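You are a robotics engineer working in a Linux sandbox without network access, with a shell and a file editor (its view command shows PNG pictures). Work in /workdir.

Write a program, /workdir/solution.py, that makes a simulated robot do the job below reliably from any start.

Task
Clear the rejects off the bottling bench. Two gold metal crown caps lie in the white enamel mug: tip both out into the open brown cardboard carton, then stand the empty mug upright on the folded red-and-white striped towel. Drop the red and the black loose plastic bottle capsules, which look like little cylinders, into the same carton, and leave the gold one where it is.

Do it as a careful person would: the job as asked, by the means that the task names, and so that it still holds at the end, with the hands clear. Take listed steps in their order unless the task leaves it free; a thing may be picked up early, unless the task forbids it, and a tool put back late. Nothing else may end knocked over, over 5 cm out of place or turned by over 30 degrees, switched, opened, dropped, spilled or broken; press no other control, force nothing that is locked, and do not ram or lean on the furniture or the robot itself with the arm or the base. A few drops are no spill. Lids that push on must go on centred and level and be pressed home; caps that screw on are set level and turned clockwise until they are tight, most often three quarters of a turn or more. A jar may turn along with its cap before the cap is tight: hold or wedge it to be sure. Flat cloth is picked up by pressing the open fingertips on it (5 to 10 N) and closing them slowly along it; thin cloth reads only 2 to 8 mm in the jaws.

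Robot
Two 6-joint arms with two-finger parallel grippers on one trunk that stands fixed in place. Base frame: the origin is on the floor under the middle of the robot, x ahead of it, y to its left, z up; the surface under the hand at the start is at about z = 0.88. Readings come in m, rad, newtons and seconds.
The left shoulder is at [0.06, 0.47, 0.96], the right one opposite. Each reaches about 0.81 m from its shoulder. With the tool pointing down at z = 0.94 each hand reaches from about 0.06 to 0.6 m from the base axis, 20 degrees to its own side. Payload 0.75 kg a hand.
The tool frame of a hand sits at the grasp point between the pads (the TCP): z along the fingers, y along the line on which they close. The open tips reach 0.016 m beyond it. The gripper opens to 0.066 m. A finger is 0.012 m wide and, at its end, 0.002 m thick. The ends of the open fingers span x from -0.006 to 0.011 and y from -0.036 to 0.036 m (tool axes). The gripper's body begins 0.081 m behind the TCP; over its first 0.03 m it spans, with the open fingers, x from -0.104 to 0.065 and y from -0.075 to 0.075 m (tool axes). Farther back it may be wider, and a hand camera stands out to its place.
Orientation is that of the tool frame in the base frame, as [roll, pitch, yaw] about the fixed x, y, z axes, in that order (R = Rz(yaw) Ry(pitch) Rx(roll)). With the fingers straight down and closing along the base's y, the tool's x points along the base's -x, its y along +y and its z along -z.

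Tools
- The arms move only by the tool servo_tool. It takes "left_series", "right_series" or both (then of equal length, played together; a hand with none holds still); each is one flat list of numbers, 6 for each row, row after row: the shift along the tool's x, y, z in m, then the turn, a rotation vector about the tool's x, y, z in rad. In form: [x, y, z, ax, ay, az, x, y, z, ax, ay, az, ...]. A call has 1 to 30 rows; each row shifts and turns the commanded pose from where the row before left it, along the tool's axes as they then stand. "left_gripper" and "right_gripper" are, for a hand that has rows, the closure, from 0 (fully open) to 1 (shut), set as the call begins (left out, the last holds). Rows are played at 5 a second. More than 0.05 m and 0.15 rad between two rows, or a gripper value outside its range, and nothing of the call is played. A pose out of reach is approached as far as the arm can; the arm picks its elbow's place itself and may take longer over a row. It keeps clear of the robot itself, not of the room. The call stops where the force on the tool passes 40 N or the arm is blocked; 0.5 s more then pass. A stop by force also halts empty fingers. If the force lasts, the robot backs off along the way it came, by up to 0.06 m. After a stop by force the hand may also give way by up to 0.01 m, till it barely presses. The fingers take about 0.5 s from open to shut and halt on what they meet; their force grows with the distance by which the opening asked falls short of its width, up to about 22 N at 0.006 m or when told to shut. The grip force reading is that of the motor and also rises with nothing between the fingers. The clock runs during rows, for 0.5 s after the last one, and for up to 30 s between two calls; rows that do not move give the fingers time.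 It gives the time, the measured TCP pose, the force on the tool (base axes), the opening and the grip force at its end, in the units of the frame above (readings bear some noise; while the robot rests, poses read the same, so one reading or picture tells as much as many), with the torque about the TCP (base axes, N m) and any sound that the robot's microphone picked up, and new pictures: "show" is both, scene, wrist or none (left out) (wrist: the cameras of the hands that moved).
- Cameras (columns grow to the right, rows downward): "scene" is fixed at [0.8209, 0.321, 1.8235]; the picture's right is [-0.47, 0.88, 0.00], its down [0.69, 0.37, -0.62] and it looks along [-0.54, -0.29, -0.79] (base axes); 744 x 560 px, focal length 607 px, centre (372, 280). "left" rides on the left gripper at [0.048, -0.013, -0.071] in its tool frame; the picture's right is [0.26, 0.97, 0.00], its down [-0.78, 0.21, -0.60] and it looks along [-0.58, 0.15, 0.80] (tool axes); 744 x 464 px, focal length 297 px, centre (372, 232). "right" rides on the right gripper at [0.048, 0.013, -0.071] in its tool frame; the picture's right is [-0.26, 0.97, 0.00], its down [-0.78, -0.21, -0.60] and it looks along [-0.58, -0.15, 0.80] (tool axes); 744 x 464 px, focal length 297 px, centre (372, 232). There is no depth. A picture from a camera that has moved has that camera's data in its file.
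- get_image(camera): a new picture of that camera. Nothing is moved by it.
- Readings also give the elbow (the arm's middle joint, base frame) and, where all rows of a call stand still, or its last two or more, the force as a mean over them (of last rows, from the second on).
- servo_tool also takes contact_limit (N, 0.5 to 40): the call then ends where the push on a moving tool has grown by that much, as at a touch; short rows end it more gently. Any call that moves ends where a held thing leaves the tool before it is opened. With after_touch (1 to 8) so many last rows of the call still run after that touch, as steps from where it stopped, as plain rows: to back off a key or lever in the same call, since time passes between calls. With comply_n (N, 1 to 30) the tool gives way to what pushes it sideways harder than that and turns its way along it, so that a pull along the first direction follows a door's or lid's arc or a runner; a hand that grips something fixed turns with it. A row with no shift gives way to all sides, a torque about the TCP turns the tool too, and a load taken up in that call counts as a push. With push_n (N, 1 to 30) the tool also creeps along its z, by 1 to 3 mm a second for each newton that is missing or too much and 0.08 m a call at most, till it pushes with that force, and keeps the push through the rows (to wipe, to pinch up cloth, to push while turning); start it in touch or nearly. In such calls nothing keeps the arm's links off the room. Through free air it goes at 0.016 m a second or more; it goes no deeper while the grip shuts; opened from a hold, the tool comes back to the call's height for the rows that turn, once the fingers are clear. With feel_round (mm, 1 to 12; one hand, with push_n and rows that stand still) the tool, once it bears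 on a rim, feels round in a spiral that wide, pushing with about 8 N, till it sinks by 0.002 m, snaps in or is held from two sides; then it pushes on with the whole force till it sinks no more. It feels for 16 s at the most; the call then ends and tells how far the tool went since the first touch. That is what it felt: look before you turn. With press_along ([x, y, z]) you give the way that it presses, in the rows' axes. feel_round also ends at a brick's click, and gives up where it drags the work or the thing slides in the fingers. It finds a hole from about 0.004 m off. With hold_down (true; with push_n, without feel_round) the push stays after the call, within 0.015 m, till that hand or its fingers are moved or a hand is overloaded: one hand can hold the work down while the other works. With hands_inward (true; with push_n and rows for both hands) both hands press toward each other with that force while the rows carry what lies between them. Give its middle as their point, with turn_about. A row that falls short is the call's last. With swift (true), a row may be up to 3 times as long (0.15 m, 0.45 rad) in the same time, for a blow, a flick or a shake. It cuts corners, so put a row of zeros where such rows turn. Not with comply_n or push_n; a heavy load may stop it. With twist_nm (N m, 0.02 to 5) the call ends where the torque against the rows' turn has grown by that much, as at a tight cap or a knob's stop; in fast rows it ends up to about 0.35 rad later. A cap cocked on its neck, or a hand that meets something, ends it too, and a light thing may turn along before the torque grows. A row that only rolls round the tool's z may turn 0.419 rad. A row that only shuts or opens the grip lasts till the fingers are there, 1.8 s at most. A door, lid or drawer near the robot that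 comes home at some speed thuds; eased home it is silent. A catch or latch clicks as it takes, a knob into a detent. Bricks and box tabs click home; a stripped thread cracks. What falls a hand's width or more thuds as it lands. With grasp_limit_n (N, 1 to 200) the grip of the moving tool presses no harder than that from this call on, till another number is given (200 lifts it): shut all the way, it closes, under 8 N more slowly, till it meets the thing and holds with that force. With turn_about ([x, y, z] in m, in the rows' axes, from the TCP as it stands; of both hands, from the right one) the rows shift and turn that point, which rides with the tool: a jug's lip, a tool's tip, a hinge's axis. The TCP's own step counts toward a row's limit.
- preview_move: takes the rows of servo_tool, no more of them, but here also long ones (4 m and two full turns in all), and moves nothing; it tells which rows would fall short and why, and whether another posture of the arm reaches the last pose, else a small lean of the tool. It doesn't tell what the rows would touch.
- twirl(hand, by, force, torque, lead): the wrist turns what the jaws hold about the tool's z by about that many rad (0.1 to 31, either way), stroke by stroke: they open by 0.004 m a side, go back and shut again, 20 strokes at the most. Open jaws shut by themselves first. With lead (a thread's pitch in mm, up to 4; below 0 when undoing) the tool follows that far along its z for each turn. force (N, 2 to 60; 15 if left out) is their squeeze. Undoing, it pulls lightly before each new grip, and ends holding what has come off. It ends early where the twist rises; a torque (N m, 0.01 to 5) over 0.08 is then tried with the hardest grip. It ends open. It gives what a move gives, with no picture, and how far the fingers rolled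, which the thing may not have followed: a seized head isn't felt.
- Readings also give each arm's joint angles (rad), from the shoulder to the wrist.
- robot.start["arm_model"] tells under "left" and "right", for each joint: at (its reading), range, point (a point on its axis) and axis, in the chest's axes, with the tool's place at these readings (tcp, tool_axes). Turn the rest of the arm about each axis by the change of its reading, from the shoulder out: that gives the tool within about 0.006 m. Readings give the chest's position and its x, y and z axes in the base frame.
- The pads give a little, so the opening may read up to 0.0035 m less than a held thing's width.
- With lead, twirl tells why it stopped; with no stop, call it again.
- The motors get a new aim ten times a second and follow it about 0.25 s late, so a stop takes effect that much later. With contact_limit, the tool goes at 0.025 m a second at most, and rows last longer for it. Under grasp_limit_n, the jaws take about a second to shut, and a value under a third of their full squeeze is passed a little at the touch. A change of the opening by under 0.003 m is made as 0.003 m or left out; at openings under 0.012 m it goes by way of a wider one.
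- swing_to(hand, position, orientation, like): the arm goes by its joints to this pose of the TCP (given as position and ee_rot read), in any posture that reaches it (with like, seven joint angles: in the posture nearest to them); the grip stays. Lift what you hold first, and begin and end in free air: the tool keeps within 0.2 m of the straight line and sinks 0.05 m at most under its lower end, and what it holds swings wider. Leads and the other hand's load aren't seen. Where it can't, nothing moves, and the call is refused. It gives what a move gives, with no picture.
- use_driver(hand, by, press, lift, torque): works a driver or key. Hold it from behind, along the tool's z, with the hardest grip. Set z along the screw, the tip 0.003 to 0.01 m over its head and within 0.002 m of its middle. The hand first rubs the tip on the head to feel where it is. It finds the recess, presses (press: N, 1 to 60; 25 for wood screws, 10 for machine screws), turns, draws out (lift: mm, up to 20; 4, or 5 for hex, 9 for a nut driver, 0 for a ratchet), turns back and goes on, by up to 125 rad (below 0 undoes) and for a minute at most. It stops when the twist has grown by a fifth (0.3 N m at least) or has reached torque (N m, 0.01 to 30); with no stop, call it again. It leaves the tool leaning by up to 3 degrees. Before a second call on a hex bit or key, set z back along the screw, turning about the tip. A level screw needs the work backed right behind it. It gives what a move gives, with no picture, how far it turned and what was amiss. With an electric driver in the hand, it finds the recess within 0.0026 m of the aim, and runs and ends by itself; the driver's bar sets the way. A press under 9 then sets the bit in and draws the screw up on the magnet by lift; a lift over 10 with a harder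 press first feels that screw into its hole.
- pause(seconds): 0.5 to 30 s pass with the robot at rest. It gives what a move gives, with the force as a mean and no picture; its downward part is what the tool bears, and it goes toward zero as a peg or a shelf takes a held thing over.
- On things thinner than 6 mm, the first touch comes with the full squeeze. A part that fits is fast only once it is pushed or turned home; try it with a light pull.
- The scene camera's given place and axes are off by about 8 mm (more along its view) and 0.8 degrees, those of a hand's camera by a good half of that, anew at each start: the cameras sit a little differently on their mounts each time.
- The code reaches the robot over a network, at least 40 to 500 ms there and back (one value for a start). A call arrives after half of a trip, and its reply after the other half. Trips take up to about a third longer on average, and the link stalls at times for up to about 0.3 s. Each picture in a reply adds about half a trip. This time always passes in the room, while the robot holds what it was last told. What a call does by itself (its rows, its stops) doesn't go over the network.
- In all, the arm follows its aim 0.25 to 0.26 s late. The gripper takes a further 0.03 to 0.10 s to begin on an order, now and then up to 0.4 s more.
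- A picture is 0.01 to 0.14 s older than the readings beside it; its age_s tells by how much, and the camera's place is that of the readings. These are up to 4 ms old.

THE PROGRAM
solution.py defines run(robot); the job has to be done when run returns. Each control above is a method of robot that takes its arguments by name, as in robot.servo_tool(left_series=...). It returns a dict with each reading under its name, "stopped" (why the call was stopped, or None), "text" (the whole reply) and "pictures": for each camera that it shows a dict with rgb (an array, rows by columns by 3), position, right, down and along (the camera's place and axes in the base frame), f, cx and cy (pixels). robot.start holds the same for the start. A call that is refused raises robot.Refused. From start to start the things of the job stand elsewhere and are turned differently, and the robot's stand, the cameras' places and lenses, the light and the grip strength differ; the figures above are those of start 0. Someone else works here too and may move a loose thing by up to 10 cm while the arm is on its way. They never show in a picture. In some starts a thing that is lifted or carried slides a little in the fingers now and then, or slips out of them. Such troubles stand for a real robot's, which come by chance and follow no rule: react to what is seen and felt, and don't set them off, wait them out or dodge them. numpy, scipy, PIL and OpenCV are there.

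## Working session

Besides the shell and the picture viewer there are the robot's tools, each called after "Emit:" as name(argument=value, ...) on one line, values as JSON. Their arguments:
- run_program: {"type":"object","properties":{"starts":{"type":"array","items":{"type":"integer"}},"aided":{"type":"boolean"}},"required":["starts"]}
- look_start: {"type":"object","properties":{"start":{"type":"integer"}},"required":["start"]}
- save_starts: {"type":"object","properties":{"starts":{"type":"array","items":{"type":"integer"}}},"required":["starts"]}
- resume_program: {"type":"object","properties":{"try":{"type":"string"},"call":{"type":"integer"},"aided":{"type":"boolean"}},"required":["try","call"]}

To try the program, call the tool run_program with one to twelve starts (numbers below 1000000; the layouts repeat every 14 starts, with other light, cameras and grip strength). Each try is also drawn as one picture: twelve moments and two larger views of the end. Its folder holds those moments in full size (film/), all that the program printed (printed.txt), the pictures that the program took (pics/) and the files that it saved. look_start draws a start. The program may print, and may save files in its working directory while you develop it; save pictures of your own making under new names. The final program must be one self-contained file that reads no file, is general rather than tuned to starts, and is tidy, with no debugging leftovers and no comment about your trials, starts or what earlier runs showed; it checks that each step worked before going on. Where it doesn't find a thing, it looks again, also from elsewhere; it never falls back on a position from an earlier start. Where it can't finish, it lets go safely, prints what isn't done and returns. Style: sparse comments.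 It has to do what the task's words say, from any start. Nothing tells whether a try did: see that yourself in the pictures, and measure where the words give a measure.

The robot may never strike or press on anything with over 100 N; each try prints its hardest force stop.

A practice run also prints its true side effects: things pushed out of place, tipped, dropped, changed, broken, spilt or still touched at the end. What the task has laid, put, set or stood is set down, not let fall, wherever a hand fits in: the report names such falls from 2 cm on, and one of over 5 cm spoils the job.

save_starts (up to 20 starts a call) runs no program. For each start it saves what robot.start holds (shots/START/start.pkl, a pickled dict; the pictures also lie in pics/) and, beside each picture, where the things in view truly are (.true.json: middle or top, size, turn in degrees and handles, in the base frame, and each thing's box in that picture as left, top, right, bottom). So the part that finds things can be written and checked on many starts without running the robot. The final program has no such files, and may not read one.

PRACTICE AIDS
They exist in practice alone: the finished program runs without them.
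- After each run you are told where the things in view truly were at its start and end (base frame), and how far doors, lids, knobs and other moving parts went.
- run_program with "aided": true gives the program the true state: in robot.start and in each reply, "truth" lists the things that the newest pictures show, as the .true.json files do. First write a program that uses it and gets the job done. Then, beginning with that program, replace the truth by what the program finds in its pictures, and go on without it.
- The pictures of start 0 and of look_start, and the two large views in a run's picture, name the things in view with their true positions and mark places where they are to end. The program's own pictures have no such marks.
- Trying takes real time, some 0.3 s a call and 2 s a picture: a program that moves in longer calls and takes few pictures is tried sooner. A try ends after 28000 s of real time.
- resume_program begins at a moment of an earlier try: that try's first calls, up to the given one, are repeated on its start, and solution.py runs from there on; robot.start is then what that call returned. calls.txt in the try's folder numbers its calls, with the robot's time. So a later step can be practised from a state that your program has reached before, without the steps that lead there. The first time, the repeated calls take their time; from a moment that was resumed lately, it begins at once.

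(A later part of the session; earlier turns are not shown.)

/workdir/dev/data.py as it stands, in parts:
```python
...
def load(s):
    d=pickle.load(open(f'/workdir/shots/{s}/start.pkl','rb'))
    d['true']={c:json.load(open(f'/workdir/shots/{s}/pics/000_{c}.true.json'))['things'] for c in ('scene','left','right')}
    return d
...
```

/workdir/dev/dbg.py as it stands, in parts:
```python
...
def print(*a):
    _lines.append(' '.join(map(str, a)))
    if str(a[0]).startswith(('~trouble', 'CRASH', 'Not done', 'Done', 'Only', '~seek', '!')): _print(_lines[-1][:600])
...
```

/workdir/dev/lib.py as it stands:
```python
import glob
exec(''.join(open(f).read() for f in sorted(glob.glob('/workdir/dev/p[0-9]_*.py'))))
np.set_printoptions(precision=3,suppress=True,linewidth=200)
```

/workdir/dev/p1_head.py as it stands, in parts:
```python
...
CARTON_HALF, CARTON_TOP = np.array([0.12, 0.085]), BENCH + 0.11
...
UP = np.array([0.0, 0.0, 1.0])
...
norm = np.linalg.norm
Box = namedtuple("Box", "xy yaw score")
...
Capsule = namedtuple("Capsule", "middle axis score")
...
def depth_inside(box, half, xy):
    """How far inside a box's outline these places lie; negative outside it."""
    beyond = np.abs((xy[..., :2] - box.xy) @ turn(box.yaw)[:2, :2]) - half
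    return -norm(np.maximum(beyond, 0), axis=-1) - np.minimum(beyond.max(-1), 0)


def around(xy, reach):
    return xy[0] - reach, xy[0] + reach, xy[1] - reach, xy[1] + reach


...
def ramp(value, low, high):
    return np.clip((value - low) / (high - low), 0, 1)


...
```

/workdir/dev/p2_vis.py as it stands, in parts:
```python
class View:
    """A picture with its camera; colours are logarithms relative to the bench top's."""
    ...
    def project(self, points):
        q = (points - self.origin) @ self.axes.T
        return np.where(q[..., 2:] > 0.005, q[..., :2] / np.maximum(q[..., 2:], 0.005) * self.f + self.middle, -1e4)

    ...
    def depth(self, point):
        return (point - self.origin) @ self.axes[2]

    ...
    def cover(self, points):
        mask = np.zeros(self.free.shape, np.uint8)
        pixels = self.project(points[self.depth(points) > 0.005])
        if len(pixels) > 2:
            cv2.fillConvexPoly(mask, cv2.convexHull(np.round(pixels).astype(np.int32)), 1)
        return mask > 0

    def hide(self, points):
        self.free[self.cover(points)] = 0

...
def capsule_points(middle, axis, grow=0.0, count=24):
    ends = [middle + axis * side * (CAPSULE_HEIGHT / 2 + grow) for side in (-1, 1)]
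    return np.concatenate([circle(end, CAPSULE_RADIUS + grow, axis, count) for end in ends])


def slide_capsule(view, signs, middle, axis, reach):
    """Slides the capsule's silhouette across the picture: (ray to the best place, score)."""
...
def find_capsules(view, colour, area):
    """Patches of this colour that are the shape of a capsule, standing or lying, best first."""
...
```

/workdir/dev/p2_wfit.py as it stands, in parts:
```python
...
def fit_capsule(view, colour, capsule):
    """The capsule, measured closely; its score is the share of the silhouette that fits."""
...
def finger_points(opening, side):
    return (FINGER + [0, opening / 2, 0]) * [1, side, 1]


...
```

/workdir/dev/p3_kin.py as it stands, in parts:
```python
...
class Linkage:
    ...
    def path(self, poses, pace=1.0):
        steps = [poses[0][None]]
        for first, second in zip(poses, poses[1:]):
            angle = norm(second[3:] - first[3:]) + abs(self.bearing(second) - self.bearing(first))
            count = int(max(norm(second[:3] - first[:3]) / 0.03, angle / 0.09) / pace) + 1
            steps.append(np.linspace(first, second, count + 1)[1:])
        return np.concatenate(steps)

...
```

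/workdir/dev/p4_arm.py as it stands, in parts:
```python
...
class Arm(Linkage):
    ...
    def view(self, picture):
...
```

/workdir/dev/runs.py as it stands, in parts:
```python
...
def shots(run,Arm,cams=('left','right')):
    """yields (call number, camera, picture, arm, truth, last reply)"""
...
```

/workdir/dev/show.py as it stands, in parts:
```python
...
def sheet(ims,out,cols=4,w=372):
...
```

Emit:
run_program(starts=[1000,1001,1003,1004], aided=true)

```text
start 1000: the program ran to its end; ended at 330 s after 168 calls; force stops 0; side effects: none; picture: runs/025_start1000/film.png
truly, at the start (base frame, m): enamel mug middle [0.458, -0.115, 0.92], turned -90.0 degrees; empty waste carton middle [0.372, 0.158, 0.935], turned 135.0 degrees; crown cap middle [0.458, -0.083, 0.887], turned -90.0 degrees; folded tea towel middle [0.399, -0.411, 0.888], turned -44.0 degrees; shrink capsule middle [0.421, 0.415, 0.905], turned -143.0 degrees; shrink capsule middle [0.473, 0.349, 0.905], turned -104.0 degrees; corked bottle middle [0.633, 0.3, 1.03], turned -90.0 degrees; corked bottle middle [0.648, 0.63, 1.03], turned -90.0 degrees; shrink capsule middle [0.648, 0.47, 0.905], turned -90.0 degrees; wooden box lid middle [0.648, -0.45, 0.885], turned -90.0 degrees
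truly, at the end (base frame, m): enamel mug middle [0.387, -0.419, 0.937], turned -144.0 degrees; empty waste carton middle [0.372, 0.158, 0.935], turned 135.0 degrees; crown cap middle [0.382, 0.17, 0.887], turned -24.0 degrees; crown cap middle [0.353, 0.159, 0.888], turned -78.0 degrees; folded tea towel middle [0.399, -0.411, 0.888], turned -44.0 degrees; shrink capsule middle [0.391, 0.106, 0.902], turned 21.0 degrees; shrink capsule middle [0.419, 0.192, 0.902], turned -146.0 degrees; corked bottle middle [0.648, 0.63, 1.03], turned -90.0 degrees; stoppers drawer middle [0.445, -0.59, 0.745], slid to 0.0 (shut 0.0, open 0.315)
truly, parts that move: stoppers drawer slides from 0 (shut) to 315 (open) mm: 0 at the start, 0 to 0 on the way, 0 at the end; bottle labeller crank turns from 0 (shut) to 360 (open) degrees: 0 at the start, 0 to 0 on the way, 0 at the end; sprung label roller slides from 0 (shut) to 22 (open) mm: -0 at the start, -0 to -0 on the way, -0 at the end; labeller roller arm turns from 0 (shut) to 52 (open) degrees: 0 at the start, 0 to 0 on the way, 0 at the end; labeller turntable turns from 0 (shut) to 360 (open) degrees: 0 at the start, 0 to 0 on the way, 0 at the end
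!slip red 0.033
!slip black 0.0361
Done.

start 1001: the program ran to its end; ended at 548 s after 279 calls; force stops 4, the hardest at 44 N; side effects: none; picture: runs/025_start1001/film.png
truly, at the start (base frame, m): enamel mug middle [0.349, -0.165, 0.92], turned -90.0 degrees; empty waste carton middle [0.329, 0.086, 0.935], turned 80.0 degrees; crown cap middle [0.349, -0.133, 0.887], turned -90.0 degrees; folded tea towel middle [0.341, -0.502, 0.888], turned -66.0 degrees; shrink capsule middle [0.338, 0.419, 0.905], turned -95.0 degrees; shrink capsule middle [0.387, 0.309, 0.905], turned 158.0 degrees; corked bottle middle [0.539, 0.58, 1.03], turned -90.0 degrees; shrink capsule middle [0.539, 0.42, 0.905], turned -90.0 degrees; corked bottle middle [0.524, 0.25, 1.03], turned -90.0 degrees; wooden box lid middle [0.539, -0.5, 0.885], turned -90.0 degrees; new cork middle [0.531, 0.685, 0.908], turned -34.0 degrees; juice bottle middle [0.539, -0.17, 0.995], turned -90.0 degrees; new cork middle [0.587, 0.685, 0.908], turned 125.0 degrees
truly, at the end (base frame, m): enamel mug middle [0.326, -0.51, 0.937], turned -169.0 degrees; empty waste carton middle [0.329, 0.086, 0.935], turned 80.0 degrees; crown cap middle [0.345, 0.095, 0.887], turned 125.0 degrees; crown cap middle [0.339, 0.058, 0.887], turned 177.0 degrees; folded tea towel middle [0.341, -0.502, 0.888], turned -66.0 degrees; shrink capsule middle [0.344, 0.466, 0.898], turned 91.0 degrees; shrink capsule middle [0.352, 0.223, 0.898], turned 78.0 degrees; corked bottle middle [0.539, 0.58, 1.03], turned -90.0 degrees; wooden box lid middle [0.539, -0.5, 0.885], turned -90.0 degrees; cork tray middle [0.559, 0.73, 0.891], turned -90.0 degrees; wooden box lid middle [0.529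, -0.81, 0.905], turned -89.0 degrees; wooden box lid middle [0.529, -0.81, 0.895], turned -91.0 degrees; house wine bottle middle [0.529, 0.88, 1.03], turned -90.0 degrees; wooden box lid middle [0.529, -0.81, 0.885], turned -89.0 degrees; stoppers drawer middle [0.445, -0.64, 0.745], slid to 0.0 (shut 0.0, open 0.315); corked bottle middle [0.524, 0.25, 1.03], turned -90.0 degrees
truly, parts that move: stoppers drawer slides from 0 (shut) to 315 (open) mm: 0 at the start, 0 to 0 on the way, 0 at the end; corks drawer slides from 0 (shut) to 315 (open) mm: 0 at the start, 0 to 0 on the way, 0 at the end; sprung label roller slides from 0 (shut) to 22 (open) mm: -0 at the start, -0 to -0 on the way, -0 at the end; cloths drawer slides from 0 (shut) to 315 (open) mm: 0 at the start, 0 to 0 on the way, 0 at the end; ribbon drawer slides from 0 (shut) to 315 (open) mm: 0 at the start, 0 to 0 on the way, 0 at the end
!slip red 0.0358
~trouble: the thing to be picked up isn't where it was
~trouble: the thing to be picked up isn't where it was
~trouble: the left arm was stopped (stopped in row 2 (left hand): the force on the tool passed its limit at 40 N (the readings are from after the stop); the commanded pose is now the measured one)
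~trouble: the left arm was stopped (stopped in row 2 (left hand): the force on the tool passed its limit at 40 N (the readings are from after the stop); the commanded pose is now the measured one)
~trouble: the thing to be picked up isn't where it was
~trouble: the left arm was stopped (stopped in row 2 (left hand): the force on the tool passed its limit at 44 N (the readings are from after the stop); the commanded pose is now the measured one)
~trouble: the left arm was stopped (stopped in row 2 (left hand): the force on the tool passed its limit at 40 N (the readings are from after the stop); the commanded pose is now the measured one)
~trouble: the thing to be picked up isn't where it was
!slip black 0.0355
~seek black capsule [ 0.232 -0.219]
~seek black capsule [ 0.233 -0.221]
~trouble: there is no clear way to the capsule
~seek black capsule [ 0.233 -0.221]
~seek black capsule [ 0.233 -0.221]
~trouble: there is no clear way to the capsule
Not done: dropping the red capsule into the carton (the thing to be picked up isn't where it was).

start 1003: the program ran to its end; ended at 294 s after 137 calls; force stops 0; side effects: none; picture: runs/025_start1003/film.png
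truly, at the start (base frame, m): enamel mug middle [0.45, -0.271, 0.92], turned -90.0 degrees; empty waste carton middle [0.428, -0.042, 0.935], turned 83.0 degrees; crown cap middle [0.45, -0.273, 0.887], turned -90.0 degrees; folded tea towel middle [0.452, -0.556, 0.888], turned 140.0 degrees; shrink capsule middle [0.475, 0.28, 0.905], turned -34.0 degrees; shrink capsule middle [0.535, 0.266, 0.905], turned -78.0 degrees; corked bottle middle [0.64, 0.474, 1.03], turned -90.0 degrees; new cork middle [0.632, 0.579, 0.908], turned -34.0 degrees; juice bottle middle [0.64, -0.276, 0.995], turned -90.0 degrees; new cork middle [0.632, 0.624, 0.908], turned -87.0 degrees; shrink capsule middle [0.64, 0.314, 0.905], turned -90.0 degrees
truly, at the end (base frame, m): enamel mug middle [0.44, -0.547, 0.937], turned -154.0 degrees; empty waste carton middle [0.428, -0.042, 0.935], turned 83.0 degrees; crown cap middle [0.411, -0.078, 0.887], turned -11.0 degrees; crown cap middle [0.427, -0.063, 0.892], turned -152.0 degrees; folded tea towel middle [0.452, -0.556, 0.888], turned 140.0 degrees; shrink capsule middle [0.486, 0.016, 0.902], turned 35.0 degrees; shrink capsule middle [0.569, 0.254, 0.898], turned -114.0 degrees; corked bottle middle [0.64, 0.474, 1.03], turned -90.0 degrees; wooden box lid middle [0.64, -0.606, 0.885], turned -90.0 degrees
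truly, parts that move: cloths drawer slides from 0 (shut) to 315 (open) mm: 0 at the start, 0 to 0 on the way, 0 at the end; ribbon drawer slides from 0 (shut) to 315 (open) mm: 0 at the start, 0 to 0 on the way, 0 at the end; sprung label roller slides from 0 (shut) to 22 (open) mm: -0 at the start, -0 to -0 on the way, -0 at the end; labeller roller arm turns from 0 (shut) to 52 (open) degrees: 0 at the start, 0 to 0 on the way, 0 at the end; labeller turntable turns from 0 (shut) to 360 (open) degrees: 0 at the start, 0 to 0 on the way, 0 at the end
Only one cap is in sight in the carton; the other may lie under it.
!slip red 0.02
!slip black 0.0107
Done.

start 1004: the program ran to its end; ended at 313 s after 188 calls; force stops 0; side effects: none; picture: runs/025_start1004/film.png
truly, at the start (base frame, m): enamel mug middle [0.37, -0.215, 0.92], turned -90.0 degrees; empty waste carton middle [0.364, -0.02, 0.935], turned 179.0 degrees; crown cap middle [0.37, -0.183, 0.887], turned -90.0 degrees; crown cap middle [0.37, -0.217, 0.887], turned -90.0 degrees; folded tea towel middle [0.343, -0.542, 0.888], turned 15.0 degrees; shrink capsule middle [0.424, 0.24, 0.905], turned -24.0 degrees; shrink capsule middle [0.342, 0.35, 0.905], turned -96.0 degrees; corked bottle middle [0.56, 0.53, 1.03], turned -90.0 degrees; shrink capsule middle [0.56, 0.37, 0.905], turned -90.0 degrees; wooden box lid middle [0.56, -0.55, 0.885], turned -90.0 degrees; new cork middle [0.552, 0.635, 0.908], turned -34.0 degrees; corked bottle middle [0.545, 0.2, 1.03], turned -90.0 degrees; juice bottle middle [0.56, -0.22, 0.995], turned -90.0 degrees; new cork middle [0.552, 0.68, 0.908], turned -87.0 degrees; new cork middle [0.608, 0.635, 0.908], turned 125.0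 degrees; new cork middle [0.552, 0.725, 0.908], turned -140.0 degrees
truly, at the end (base frame, m): enamel mug middle [0.332, -0.542, 0.937], turned -168.0 degrees; empty waste carton middle [0.364, -0.02, 0.935], turned 179.0 degrees; crown cap middle [0.336, -0.017, 0.887], turned -97.0 degrees; crown cap middle [0.348, -0.058, 0.887], turned 21.0 degrees; folded tea towel middle [0.343, -0.542, 0.888], turned 15.0 degrees; shrink capsule middle [0.427, 0.25, 0.898], turned 53.0 degrees; shrink capsule middle [0.356, 0.353, 0.898], turned -119.0 degrees; corked bottle middle [0.56, 0.53, 1.03], turned -90.0 degrees; new cork middle [0.552, 0.68, 0.908], turned -87.0 degrees; wooden box lid middle [0.56, -0.55, 0.885], turned -90.0 degrees; cork tray middle [0.58, 0.68, 0.891], turned -90.0 degrees; shrink capsule middle [0.56, 0.37, 0.905], turned -90.0 degrees; stoppers drawer middle [0.445, -0.69, 0.745], slid to 0.0 (shut 0.0, open 0.315)
truly, parts that move: stoppers drawer slides from 0 (shut) to 315 (open) mm: 0 at the start, 0 to 0 on the way, 0 at the end; ribbon drawer slides from 0 (shut) to 315 (open) mm: 0 at the start, 0 to 0 on the way, 0 at the end; sprung label roller slides from 0 (shut) to 22 (open) mm: -0 at the start, -0 to -0 on the way, -0 at the end; labeller roller arm turns from 0 (shut) to 52 (open) degrees: 0 at the start, 0 to 0 on the way, 0 at the end
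!slip red 0.0361
~trouble: the thing to be picked up isn't where it was
~trouble: the thing to be picked up isn't where it was
~trouble: the thing to be picked up isn't where it was
~trouble: the thing to be picked up isn't where it was
!slip black 0.0338
Not done: dropping the red capsule into the carton (the thing to be picked up isn't where it was).
```

```bash
cd /workdir; for s in 1000 1001 1003 1004; do echo == $s; awk '/!slip/{f=1} f' runs/025_start$s/log.txt | grep -E "^!|~in carton|~red|~black|~track|~close|~drop|~trouble|~survey" | sed 's/~survey.*\({.*\)/~survey \1/; s/array//g' | cut -c1-150 | head -$([ $s = 1000 ] && echo 30 || echo 22); done
```

```text
== 1000
!slip red 0.033
~in carton [(0.37, -0.033), (0.23, -0.029)]
~in carton []
~survey {'mug': [([ 0.394, -0.406])], 'red': [([0.478, 0.411])], 'black': [([0.472, 0.352]), ([0.592, 0.207])]}
~red [0.471 0.41  0.905] [0. 0. 1.] 0.91 [0.482 0.41  0.89 ] 1.0
~track [0.48  0.411 0.905] [0.478 0.406 0.907] 0.74 0.92
~close in [-0.002 -0.005  0.002] [ 0.004 -0.003 -0.003]
~track [0.478 0.406 0.907] [0.479 0.406 0.907] 0.75 0.94
~close in [ 0.  0. -0.] [ 0.     0.004 -0.002]
~track [0.479 0.406 0.907] [0.483 0.406 0.906] 0.78 0.86
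~close in [ 0.004 -0.    -0.002] [0.    0.002 0.   ]
~drop [0.369 0.157 0.997 0.436 0.    0.   ] [0.372 0.16  1.   ] 0.0315
~in carton [(0.85, 0.078), (0.24, -0.03)]
~survey {'mug': [([ 0.394, -0.406])], 'red': [], 'black': [([0.47, 0.35]), ([0.592, 0.207])]}
~black [0.461 0.358 0.905] [0. 0. 1.] 0.89 [0.471 0.356 0.89 ] 1.0
~track [0.471 0.353 0.905] [0.469 0.343 0.901] 0.85 1.0
~close in [-0.002 -0.011 -0.004] [-0.     0.     0.002]
~track [0.469 0.343 0.901] [0.469 0.344 0.901] 0.92 0.99
~close in [0.    0.001 0.   ] [0.    0.003 0.004]
~track [0.469 0.344 0.901] [0.473 0.344 0.903] 0.8 0.99
~close in [0.003 0.    0.002] [0.002 0.    0.002]
!slip black 0.0361
~in carton [(0.65, -0.022), (0.39, -0.027), (0.33, 0.008)]
~in carton [(0.18, 0.001)]
~survey {'mug': [([ 0.394, -0.406])], 'red': [], 'black': [([0.421, 0.33 ]), ([0.592, 0.207])]}
~black [0.415 0.341 0.897] [0.966 0.259 0.   ] 0.81 [0.421 0.34  0.888] 1.0
~track [0.421 0.335 0.897] [0.422 0.336 0.903] 0.89 0.99
~close in [0.001 0.001 0.005] [-0.001  0.     0.005]
~track [0.422 0.336 0.903] [0.422 0.336 0.903] 0.9 0.99
~close in [-0.  0. -0.] [0.002 0.001 0.004]
== 1001
!slip red 0.0358
~in carton [(0.21, -0.021), (0.17, -0.015)]
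~survey {'mug': [], 'red': [([0.344, 0.469])], 'black': [([0.391, 0.316]), ([ 0.233, -0.221])]}
~red [0.329 0.47  0.905] [0. 0. 1.] 0.9 [0.341 0.471 0.89 ] 0.81
~track [0.343 0.47  0.905] [0.345 0.468 0.891] 0.8 0.6
~close in [ 0.002 -0.002 -0.014] [-0.001  0.004 -0.003]
~track [0.345 0.468 0.891] [0.344 0.467 0.892] 0.8 0.6
~close in [-0.    -0.001  0.001] [ 0.    -0.001  0.   ]
~track [0.344 0.467 0.892] [0.351 0.465 0.884] 0.48 0.53
~close in None [-0.  0.  0.]
~trouble: the thing to be picked up isn't where it was
~in carton [(0.22, -0.021), (0.18, -0.015)]
~survey {'mug': [], 'red': [([0.344, 0.469])], 'black': [([0.393, 0.326]), ([ 0.233, -0.221])]}
~red [0.329 0.469 0.905] [0. 0. 1.] 0.91 [0.342 0.47  0.889] 0.82
~track [0.343 0.47  0.905] [0.344 0.468 0.892] 0.8 0.62
~close in [ 0.001 -0.002 -0.013] [ 0.    -0.001  0.   ]
~track [0.344 0.468 0.892] [0.346 0.468 0.891] 0.76 0.58
~close in [ 0.002 -0.    -0.001] [-0.     0.001  0.   ]
~track [0.346 0.468 0.891] [0.349 0.465 0.885] 0.48 0.54
~close in None [-0.    -0.001 -0.   ]
~trouble: the thing to be picked up isn't where it was
~in carton [(0.22, -0.022), (0.19, -0.015)]
== 1003
!slip red 0.02
~in carton [(0.26, -0.04)]
~survey {'mug': [([ 0.452, -0.548])], 'red': [([0.481, 0.285])], 'black': [([0.535, 0.271])]}
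~red [0.486 0.28  0.897] [-0.966  0.259  0.   ] 0.93 [0.484 0.281 0.9  ] 0.95
~track [0.482 0.283 0.897] [0.484 0.281 0.899] 0.92 0.94
~close in [ 0.001 -0.002  0.002] [-0.002  0.001 -0.003]
~track [0.484 0.281 0.899] [0.484 0.281 0.9  ] 0.93 0.94
~close in [-0.  0.  0.] [-0.001 -0.001 -0.001]
~track [0.484 0.281 0.9  ] [0.485 0.282 0.897] 0.78 0.87
~close in [ 0.001  0.001 -0.002] [ 0.003 -0.001  0.004]
~drop [ 0.425 -0.037  0.997  0.436  0.     0.   ] [ 0.425 -0.034  0.988] 0.0311
~in carton [(0.87, 0.039), (0.26, -0.044)]
~survey {'mug': [([ 0.452, -0.548])], 'red': [], 'black': [([0.535, 0.271])]}
~black [0.538 0.265 0.905] [0. 0. 1.] 0.9 [0.538 0.265 0.903] 1.0
~track [0.537 0.268 0.905] [0.537 0.266 0.904] 0.84 1.0
~close in [ 0.    -0.001 -0.001] [-0.002 -0.001 -0.002]
~track [0.537 0.266 0.904] [0.537 0.266 0.904] 0.88 1.0
~close in [ 0. -0. -0.] [-0.001 -0.003 -0.002]
~track [0.537 0.266 0.904] [0.538 0.267 0.904] 0.77 0.93
~close in [ 0.001  0.    -0.   ] [-0.001  0.001 -0.001]
!slip black 0.0107
~in carton [(0.53, 0.006), (0.46, -0.058), (0.39, 0.001)]
== 1004
!slip red 0.0361
~drop [ 0.362 -0.031  0.997  0.436  0.     0.   ] [ 0.36  -0.032  0.999] 0.0005
~in carton [(0.34, -0.031), (0.3, -0.024), (0.25, -0.0)]
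~in carton [(0.25, -0.038)]
~survey {'mug': [([ 0.35, -0.54])], 'red': [([0.424, 0.25 ])], 'black': [([0.34 , 0.348]), ([0.233, 0.272]), ([0.234, 0.392])]}
~red [0.415 0.239 0.905] [0. 0. 1.] 0.92 [0.421 0.234 0.898] 0.84
~track [0.422 0.242 0.905] [0.423 0.251 0.899] 0.74 0.59
~close in [ 0.     0.009 -0.006] [-0.     0.001 -0.   ]
~track [0.423 0.251 0.899] [0.427 0.249 0.9  ] 0.72 0.53
~close in None [-0.     0.    -0.001]
~trouble: the thing to be picked up isn't where it was
~in carton [(0.36, -0.031), (0.29, -0.026)]
~in carton [(0.24, -0.04)]
~survey {'mug': [([ 0.35, -0.54])], 'red': [([0.424, 0.25 ])], 'black': [([0.34 , 0.348]), ([0.233, 0.272]), ([0.235, 0.39 ])]}
~red [0.415 0.239 0.905] [0. 0. 1.] 0.92 [0.422 0.233 0.896] 0.81
~track [0.423 0.241 0.905] [0.419 0.252 0.897] 0.64 0.61
~close in [-0.004  0.011 -0.008] [ 0.001  0.001 -0.   ]
~track [0.419 0.252 0.897] [0.417 0.252 0.898] 0.62 0.63
~close in [-0.001  0.     0.   ] [ 0.     0.    -0.002]
~track [0.417 0.252 0.898] [0.427 0.264 0.884] 0.47 0.6
~close in [ 0.009  0.012 -0.014] [-0.002  0.001 -0.002]
~trouble: the thing to be picked up isn't where it was
```

```bash
cd /workdir; cat > dev/t_in.py <<'E'
import sys,re; sys.path.insert(0,'/workdir/dev')
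import lib; from lib import *; from runs import *
lib.print=lambda *a:None
num=lambda l:[float(x) for x in re.findall(r'-?\d+\.?\d*(?:e-?\d+)?',l)]
out=[]
for run in sorted(glob.glob('runs/01[89]*')+glob.glob('runs/02[2345]*')):
    T={}; carton=None; col=None
    for l in open(run+'/log.txt'):
        if 'get_image' in l: n=int(num(l)[0])
        if l.startswith('~carton') and num(l)[-1]>0.4: v=num(l); carton=Box(np.array(v[:2]),v[2],v[3])
        if l.startswith(('~red','~black')): col=l.split()[0][1:]; T[n]=('find',col,carton,num(l))
        if l.startswith('~track'): T[n]=('track',col,carton,num(l))
        if l.startswith('~in carton'): T[n]=('in',col,carton,num(l))
        if l.startswith('~caps'): T[n]=('caps',None,carton,num(l))
    for n,c,p,arm,t,l in shots(run,Arm,('left',)):
        v=arm.view(p)
        if n in T: out.append((run,n,*T[n],p['file'],v.origin,v.axes,v.bench_colour,arm.position,arm.frame,arm.opening))
pickle.dump(out,open('/tmp/in.pkl','wb')); print(len(out))
E
python3 dev/t_in.py
cat > dev/inlib.py <<'E'
import sys,re; sys.path.insert(0,'/workdir/dev')
import lib; from lib import *; from runs import *; from show import sheet
lib.print=lambda *a:None
S=namedtuple('S','run n kind col carton nums file o ax bc pos fr op')
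import __main__; __main__.Box=Box
D=[S(*d) for d in pickle.load(open('/tmp/in.pkl','rb'))]
def mk(d):
    v=View(pic(d.file),d.bc); v.origin,v.axes=d.o,d.ax
    for s in (-1,1): v.hide(d.pos+finger_points(d.op,s)@d.fr.T)
    return v
def draw(im,v,c,col): cv2.polylines(im,[cv2.convexHull(np.int32(v.project(capsule_points(c.middle,c.axis))))],True,col,1)
E
cat > /tmp/x.py <<'E'
import sys; sys.path.insert(0,'/workdir/dev')
from inlib import *
ims=[]
for d in D:
    if d.kind=='in' and d.col=='black' and '025_' in d.run and d.nums and d.nums[0]>0.45:
        v=mk(d); im=cv2.imread(d.file)
        for c in find_capsules(v,'black',around(d.carton.xy,0.15)):
            if c.score>0.45: draw(im,v,c,(0,255,0)); print(d.run[-4:],d.n,round(c.score,2),round(depth_inside(d.carton,CARTON_HALF,c.middle),3))
        ims.append((d.run[-4:]+' %d'%d.n,im))
sheet(ims,'/tmp/a.png',3,460)
E
python3 /tmp/x.py
```

```text
663
1000 139 0.65 -0.022
1000 167 0.73 0.009
1000 167 0.64 -0.02
1001 248 0.89 -0.032
1001 248 0.51 -0.016
1001 248 0.5 -0.058
1001 263 0.89 -0.032
1001 263 0.52 -0.065
1001 263 0.51 -0.016
1001 278 0.87 -0.032
1001 278 0.48 -0.06
1001 278 0.46 -0.002
1003 135 0.53 0.006
1003 135 0.46 -0.058
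1004 185 0.66 -0.014
1004 187 0.47 0.002
```

View /tmp/a.png

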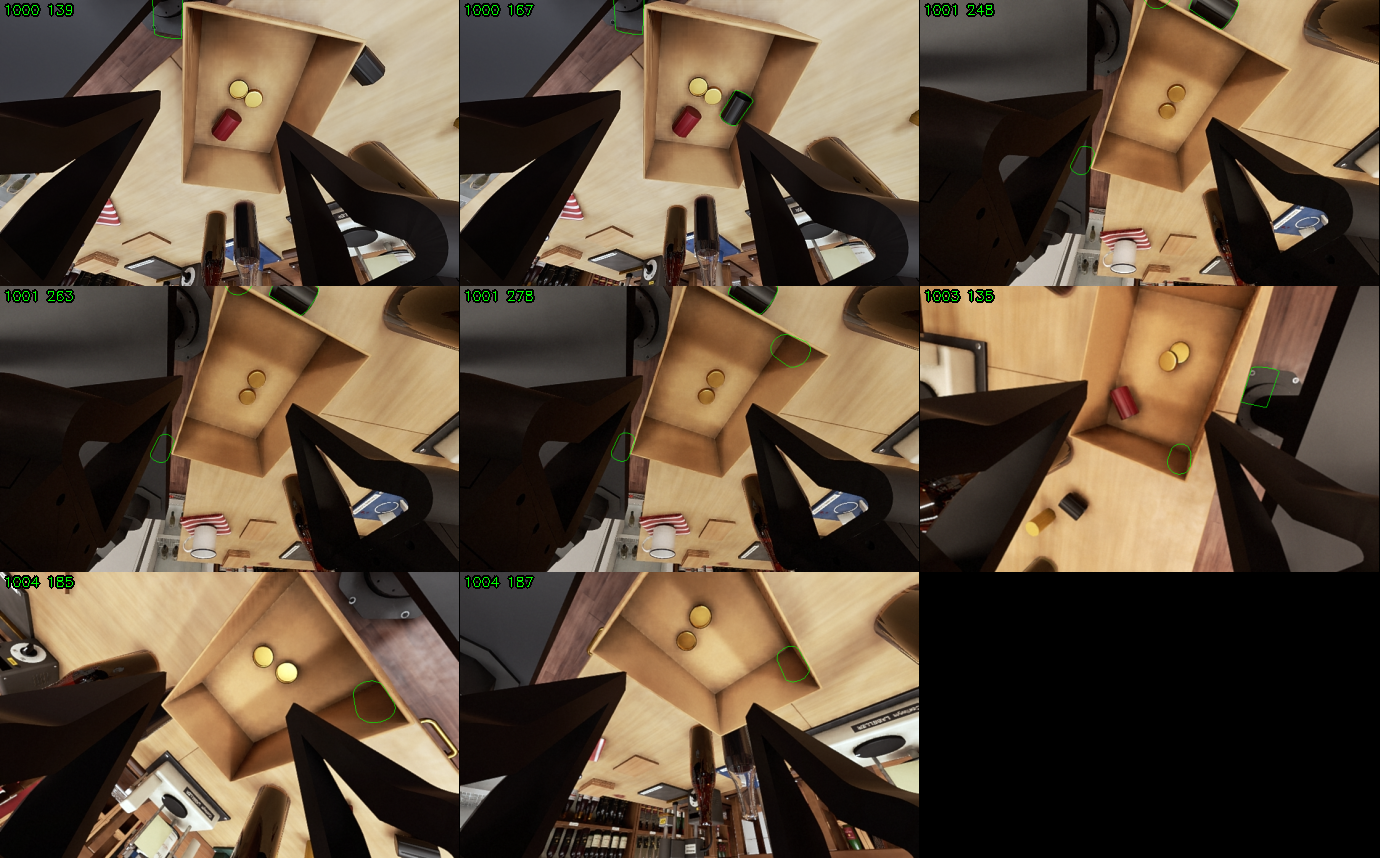

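```bash
cd /workdir; cat > /tmp/x.py <<'E'
import sys; sys.path.insert(0,'/workdir/dev')
from inlib import *
R=[]
for d in D[int(sys.argv[1])::2]:
    if d.kind in('in','caps'):
        v=mk(d)
        for col in ('red','black'):
            for c in find_capsules(v,col,around(d.carton.xy,0.15)):
                dep=depth_inside(d.carton,CARTON_HALF,c.middle)
                if c.score>0.3 and dep>-0.02:
                    body=v.cover(capsule_points(c.middle,c.axis,-0.003))&(v.free>0)
                    true=d.kind=='in' and (col=='red' or d.col=='black') and '025_' not in d.run
                    R.append((d.run[-8:],d.n,col,true,c.score,dep,np.median(v.light[body]),np.median(v.red[body]),np.median(v.blue[body]),fit_capsule(v,col,c).score))
pickle.dump(R,open(f'/tmp/R{sys.argv[1]}.pkl','wb'))
E
export OMP_NUM_THREADS=1 OPENBLAS_NUM_THREADS=1; time (python3 /tmp/x.py 0 & python3 /tmp/x.py 1; wait); cat > /tmp/y.py <<'E'
import pickle,numpy as np
np.set_printoptions(precision=2,suppress=True,linewidth=200)
R=sum([pickle.load(open(f'/tmp/R{i}.pkl','rb')) for i in (0,1)],[])
for col in ('red','black'):
    for t in (True,False):
        X=[r for r in R if r[2]==col and r[3]==t and (not t or (r[4]>0.45 and r[5]>-0.01))]
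        print(col,t,len(X),'score dep light red blue share')
        if X: print(np.percentile([r[4:] for r in X],[0,5,50,95,100],axis=0))
X=sorted([r for r in R if r[2]=='black' and r[3] and r[4]>0.45],key=lambda r:r[-2])
for r in X[:9]: print(r[:2],np.array(r[4:]))
X=sorted([r for r in R if r[2]=='black' and not r[3]],key=lambda r:-r[-2]); print()
for r in X[:6]: print(r[:2],np.array(r[4:]))
E
python3 /tmp/y.py
```

```text
red True 91 score dep light red blue share
[[ 0.46  0.   -2.64  0.37 -0.41  0.14]
 [ 0.77  0.03 -1.93  0.49  0.08  0.69]
 [ 0.89  0.05 -1.31  0.8   0.21  0.93]
 [ 0.94  0.08 -0.65  1.01  0.26  1.  ]
 [ 0.95  0.08 -0.42  1.11  0.27  1.  ]]
red False 15 score dep light red blue share
[[ 0.3  -0.02 -1.9   0.26 -0.57  0.08]
 [ 0.3  -0.01 -1.8   0.37 -0.52  0.08]
 [ 0.42  0.01 -1.6   0.59 -0.38  0.46]
 [ 0.86  0.08 -1.19  1.1   0.27  0.97]
 [ 0.86  0.08 -0.97  1.12  0.27  0.97]]
black True 54 score dep light red blue share
[[ 0.47 -0.01 -2.11 -0.05 -0.49  0.25]
 [ 0.47 -0.   -1.81 -0.05 -0.43  0.34]
 [ 0.74  0.04 -1.46  0.08  0.04  0.75]
 [ 0.9   0.07 -0.81  0.41  0.17  0.97]
 [ 0.95  0.08 -0.6   0.45  0.18  1.  ]]
black False 130 score dep light red blue share
[[ 0.3  -0.02 -1.82 -0.01 -0.55  0.02]
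 [ 0.31 -0.02 -1.57  0.25 -0.48  0.07]
 [ 0.42 -0.   -1.34  0.41 -0.4   0.4 ]
 [ 0.64  0.01 -1.2   0.47 -0.17  0.63]
 [ 0.73  0.03 -1.04  0.5   0.14  0.77]]
('start303', 144) [ 0.49 -0.01 -1.36  0.45 -0.49  0.41]
('start401', 109) [ 0.51  0.   -1.41  0.44 -0.47  0.34]
('start309', 110) [ 0.57 -0.01 -1.43  0.41 -0.44  0.61]
('start205', 109) [ 0.5   0.   -1.36  0.41 -0.42  0.53]
('start215', 109) [ 0.47  0.02 -1.64  0.41 -0.42  0.33]
('tart1004', 112) [ 0.67 -0.02 -1.62  0.44 -0.42  0.36]
('tart1003', 105) [ 0.47  0.01 -1.32  0.4  -0.4   0.47]
('start211', 95) [ 0.48 -0.01 -1.33  0.4  -0.4   0.54]
('start310', 112) [ 0.55 -0.01 -1.44  0.41 -0.4   0.45]

('start216', 79) [ 0.55 -0.02 -1.42  0.    0.14  0.34]
('tart1000', 167) [ 0.73  0.01 -1.45 -0.01  0.13  0.77]
('start216', 55) [ 0.49 -0.02 -1.45  0.01  0.13  0.33]
('start308', 53) [ 0.46 -0.02 -1.28  0.03  0.11  0.59]
('start308', 78) [ 0.49 -0.02 -1.33  0.03  0.11  0.54]
('start301', 80) [ 0.42 -0.02 -1.04  0.02  0.1   0.36]
real	0m56.906s
user	1m42.874s
sys	0m0.188s
```

```bash
cd /workdir; cat > /tmp/y.py <<'E'
import sys; sys.path.insert(0,'/workdir/dev')
from inlib import *
R=sum([pickle.load(open(f'/tmp/R{i}.pkl','rb')) for i in (0,1)],[])
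last={}
for d in D:
    if d.kind=='in' and '025_' not in d.run: last[d.run,d.col]=d
rows=[]
for (run,col),d in last.items():
    X=[r for r in R if r[0]==run[-8:] and r[1]==d.n and r[2]==col and r[8]>-0.27 and r[5]>-0.01]
    rows.append((max([r[4] for r in X]+[0]),d,X))
rows.sort(key=lambda r:r[0]); ims=[]
for s,d,X in rows[:6]:
    print(d.run[-8:],d.n,d.col,[np.array(r[4:]).round(2) for r in X][:1])
    v=mk(d); im=cv2.imread(d.file)
    for c in find_capsules(v,d.col,around(d.carton.xy,0.15)): draw(im,v,c,(0,255,0))
    ims.append((d.run[-4:]+' '+d.col,im))
sheet(ims,'/tmp/a.png',3,460)
print(np.sort([r[8] for r in R if r[2]=='black' and r[5]>-0.01 and r[4]>0.4]).round(2)[45:95])
print([(r[:2],np.array(r[4:]).round(2)) for r in R if not r[3] and r[5]>-0.012 and r[8]>-0.3])
E
python3 /tmp/y.py
```

```text
start208 86 red [array([ 0.5 ,  0.04, -1.11,  0.57,  0.21,  0.5 ])]
start303 144 black [array([ 0.53,  0.05, -1.53,  0.13, -0.08,  0.5 ])]
start304 116 black [array([ 0.59,  0.03, -1.52,  0.07,  0.01,  0.7 ])]
start311 114 black [array([ 0.6 ,  0.07, -1.69,  0.12,  0.  ,  0.76])]
start310 112 black [array([ 0.6 ,  0.04, -1.3 ,  0.01,  0.13,  0.34])]
start201 107 black [array([ 0.6 ,  0.03, -1.78,  0.12,  0.02,  0.76])]
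[-0.37 -0.37 -0.37 -0.37 -0.37 -0.36 -0.36 -0.36 -0.36 -0.36 -0.35 -0.35 -0.34 -0.34 -0.34 -0.32 -0.22 -0.09 -0.08 -0.07 -0.05 -0.05 -0.04 -0.04 -0.04 -0.01 -0.01 -0.    0.    0.01  0.01  0.02  0.02
  0.02  0.02  0.04  0.04  0.04  0.04  0.04  0.05  0.06  0.06  0.06  0.09  0.09  0.09  0.1   0.12  0.13]
[(('start402', 53), array([ 0.5 ,  0.03, -1.82,  0.24, -0.22,  0.77])), (('start404', 58), array([ 0.32, -0.01, -0.97,  0.26,  0.05,  0.41])), (('tart1000', 82), array([ 0.3 ,  0.01, -1.33,  0.3 , -0.28,  0.45])), (('tart1000', 139), array([ 0.85,  0.08, -1.66,  1.1 ,  0.27,  0.96])), (('tart1000', 167), array([ 0.85,  0.08, -1.65,  1.1 ,  0.27,  0.97])), (('tart1000', 167), array([ 0.73,  0.01, -1.45, -0.01,  0.13,  0.77])), (('tart1003', 135), array([ 0.86,  0.04, -1.33,  0.87,  0.23,  0.88])), (('start211', 72), array([ 0.31, -0.01, -1.14,  0.3 , -0.29,  0.19])), (('start216', 79), array([ 0.37,  0.01, -1.27,  0.3 , -0.29,  0.11])), (('tart1000', 114), array([ 0.85,  0.08, -1.66,  1.12,  0.27,  0.97])), (('tart1000', 141), array([ 0.84,  0.07, -1.6 ,  1.02,  0.27,  0.93])), (('tart1003', 111), array([ 0.86,  0.04, -1.29,  0.87,  0.23,  0.91]))]
```

View /tmp/a.png

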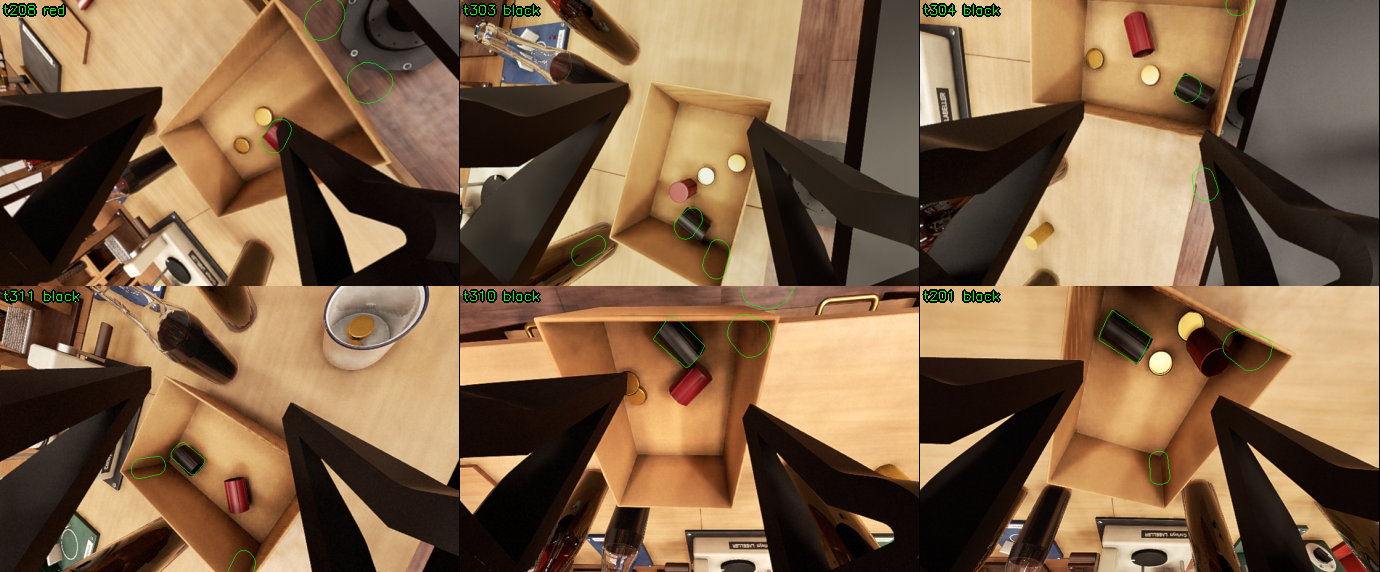

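```bash
cd /workdir; cat > /tmp/x.py <<'E'
import sys; sys.path.insert(0,'/workdir/dev')
from inlib import *
old=lib.capsule_signs
def new(view,colour):
    top,s=old(view,colour)
    return top,np.float32(s*ramp(view.blue,-0.35,-0.2))
R=[]
for d in D[int(sys.argv[1])::2]:
    v=mk(d); res=[]
    for f in (old,new):
        lib.capsule_signs=f
        if d.kind=='track':
            if '025_' in d.run: continue
            g=np.array(d.nums[:3]); ray,sc=slide_capsule(v,f(v,d.col)[1],g,UP,0.02); c=Capsule(v.origin+ray*v.depth(g),UP,sc)
            for _ in range(2): c=fit_capsule(v,d.col,c)
            res.append((sc,c.score,norm(c.middle-d.nums[3:6])))
        elif d.kind=='find':
            c=find_capsules(v,d.col,around(d.nums[:2],0.04)); res.append((c[0].score,0,0) if c else (0,0,0))
        elif f is new:
            res.append([max([c.score for c in find_capsules(v,col,around(d.carton.xy,0.15)) if depth_inside(d.carton,CARTON_HALF,c.middle)>-0.01]+[0]) for col in('red','black')])
    if res: R.append((d.run[-9:],d.n,d.kind,d.col,'025_' in d.run,res))
pickle.dump(R,open(f'/tmp/R{sys.argv[1]}.pkl','wb'))
E
export OMP_NUM_THREADS=1 OPENBLAS_NUM_THREADS=1; time (python3 /tmp/x.py 0 & python3 /tmp/x.py 1; wait); cat > /tmp/y.py <<'E'
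import pickle,numpy as np
np.set_printoptions(precision=3,suppress=True,linewidth=200)
R=sum([pickle.load(open(f'/tmp/R{i}.pkl','rb')) for i in (0,1)],[])
for kind in('track','find'):
  for col in('red','black'):
    X=np.array([r[5] for r in R if r[2:4]==(kind,col)]); print(kind,col,len(X)); print(np.percentile(X.reshape(len(X),-1),[0,3,50,100],axis=0))
for k,col in enumerate(('red','black')):
    print(col,'true',sorted((round(r[5][0][k],2),r[0][-4:]) for r in R if r[2]=='in' and r[3]==col and not r[4])[:5])
    print(col,'false',sorted((round(r[5][0][k],2),r[0][-4:],r[1]) for r in R if r[2]=='caps' or (r[3]=='red' and k==1) and r[2]=='in')[-4:])
print([(r[0][-4:],r[1],round(r[5][0][1],2)) for r in R if r[4] and r[2]=='in' and r[3]=='black'])
E
python3 /tmp/y.py
```

```text
track red 141
[[0.402 0.741 0.    0.293 0.621 0.   ]
 [0.771 0.819 0.    0.659 0.806 0.   ]
 [0.889 0.964 0.001 0.849 0.962 0.001]
 [0.957 1.    0.018 0.936 1.    0.02 ]]
track black 138
[[0.638 0.842 0.    0.142 0.846 0.   ]
 [0.717 0.86  0.    0.286 0.86  0.   ]
 [0.842 0.999 0.001 0.593 0.999 0.001]
 [0.935 1.    0.002 0.868 1.    0.001]]
find red 71
[[0.799 0.    0.    0.776 0.    0.   ]
 [0.856 0.    0.    0.842 0.    0.   ]
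 [0.911 0.    0.    0.91  0.    0.   ]
 [0.964 0.    0.    0.948 0.    0.   ]]
find black 64
[[0.48  0.    0.    0.236 0.    0.   ]
 [0.543 0.    0.    0.379 0.    0.   ]
 [0.852 0.    0.    0.738 0.    0.   ]
 [0.941 0.    0.    0.927 0.    0.   ]]
red true [(0, 't300'), (np.float64(0.49), 't208'), (np.float64(0.64), 't303'), (np.float64(0.66), 't303'), (np.float64(0.71), '1002')]
red false [(0, 't405', 55), (0, 't405', 183), (np.float64(0.24), 't208', 58), (np.float64(0.24), 't404', 60)]
black true [(np.float64(0.5), 't303'), (np.float64(0.54), 't311'), (np.float64(0.58), 't303'), (np.float64(0.6), 't402'), (np.float64(0.64), 't311')]
black false [(np.float64(0.28), 't201', 81), (np.float64(0.28), 't404', 58), (np.float64(0.29), 't404', 89), (np.float64(0.41), 't402', 53)]
[('1000', 139, 0), ('1000', 167, np.float64(0.78)), ('1001', 248, 0), ('1001', 278, 0), ('1003', 135, 0), ('1004', 187, 0), ('1000', 141, 0), ('1001', 263, 0), ('1004', 185, np.float64(0.1))]
real	1m14.176s
user	2m17.737s
sys	0m0.310s
```

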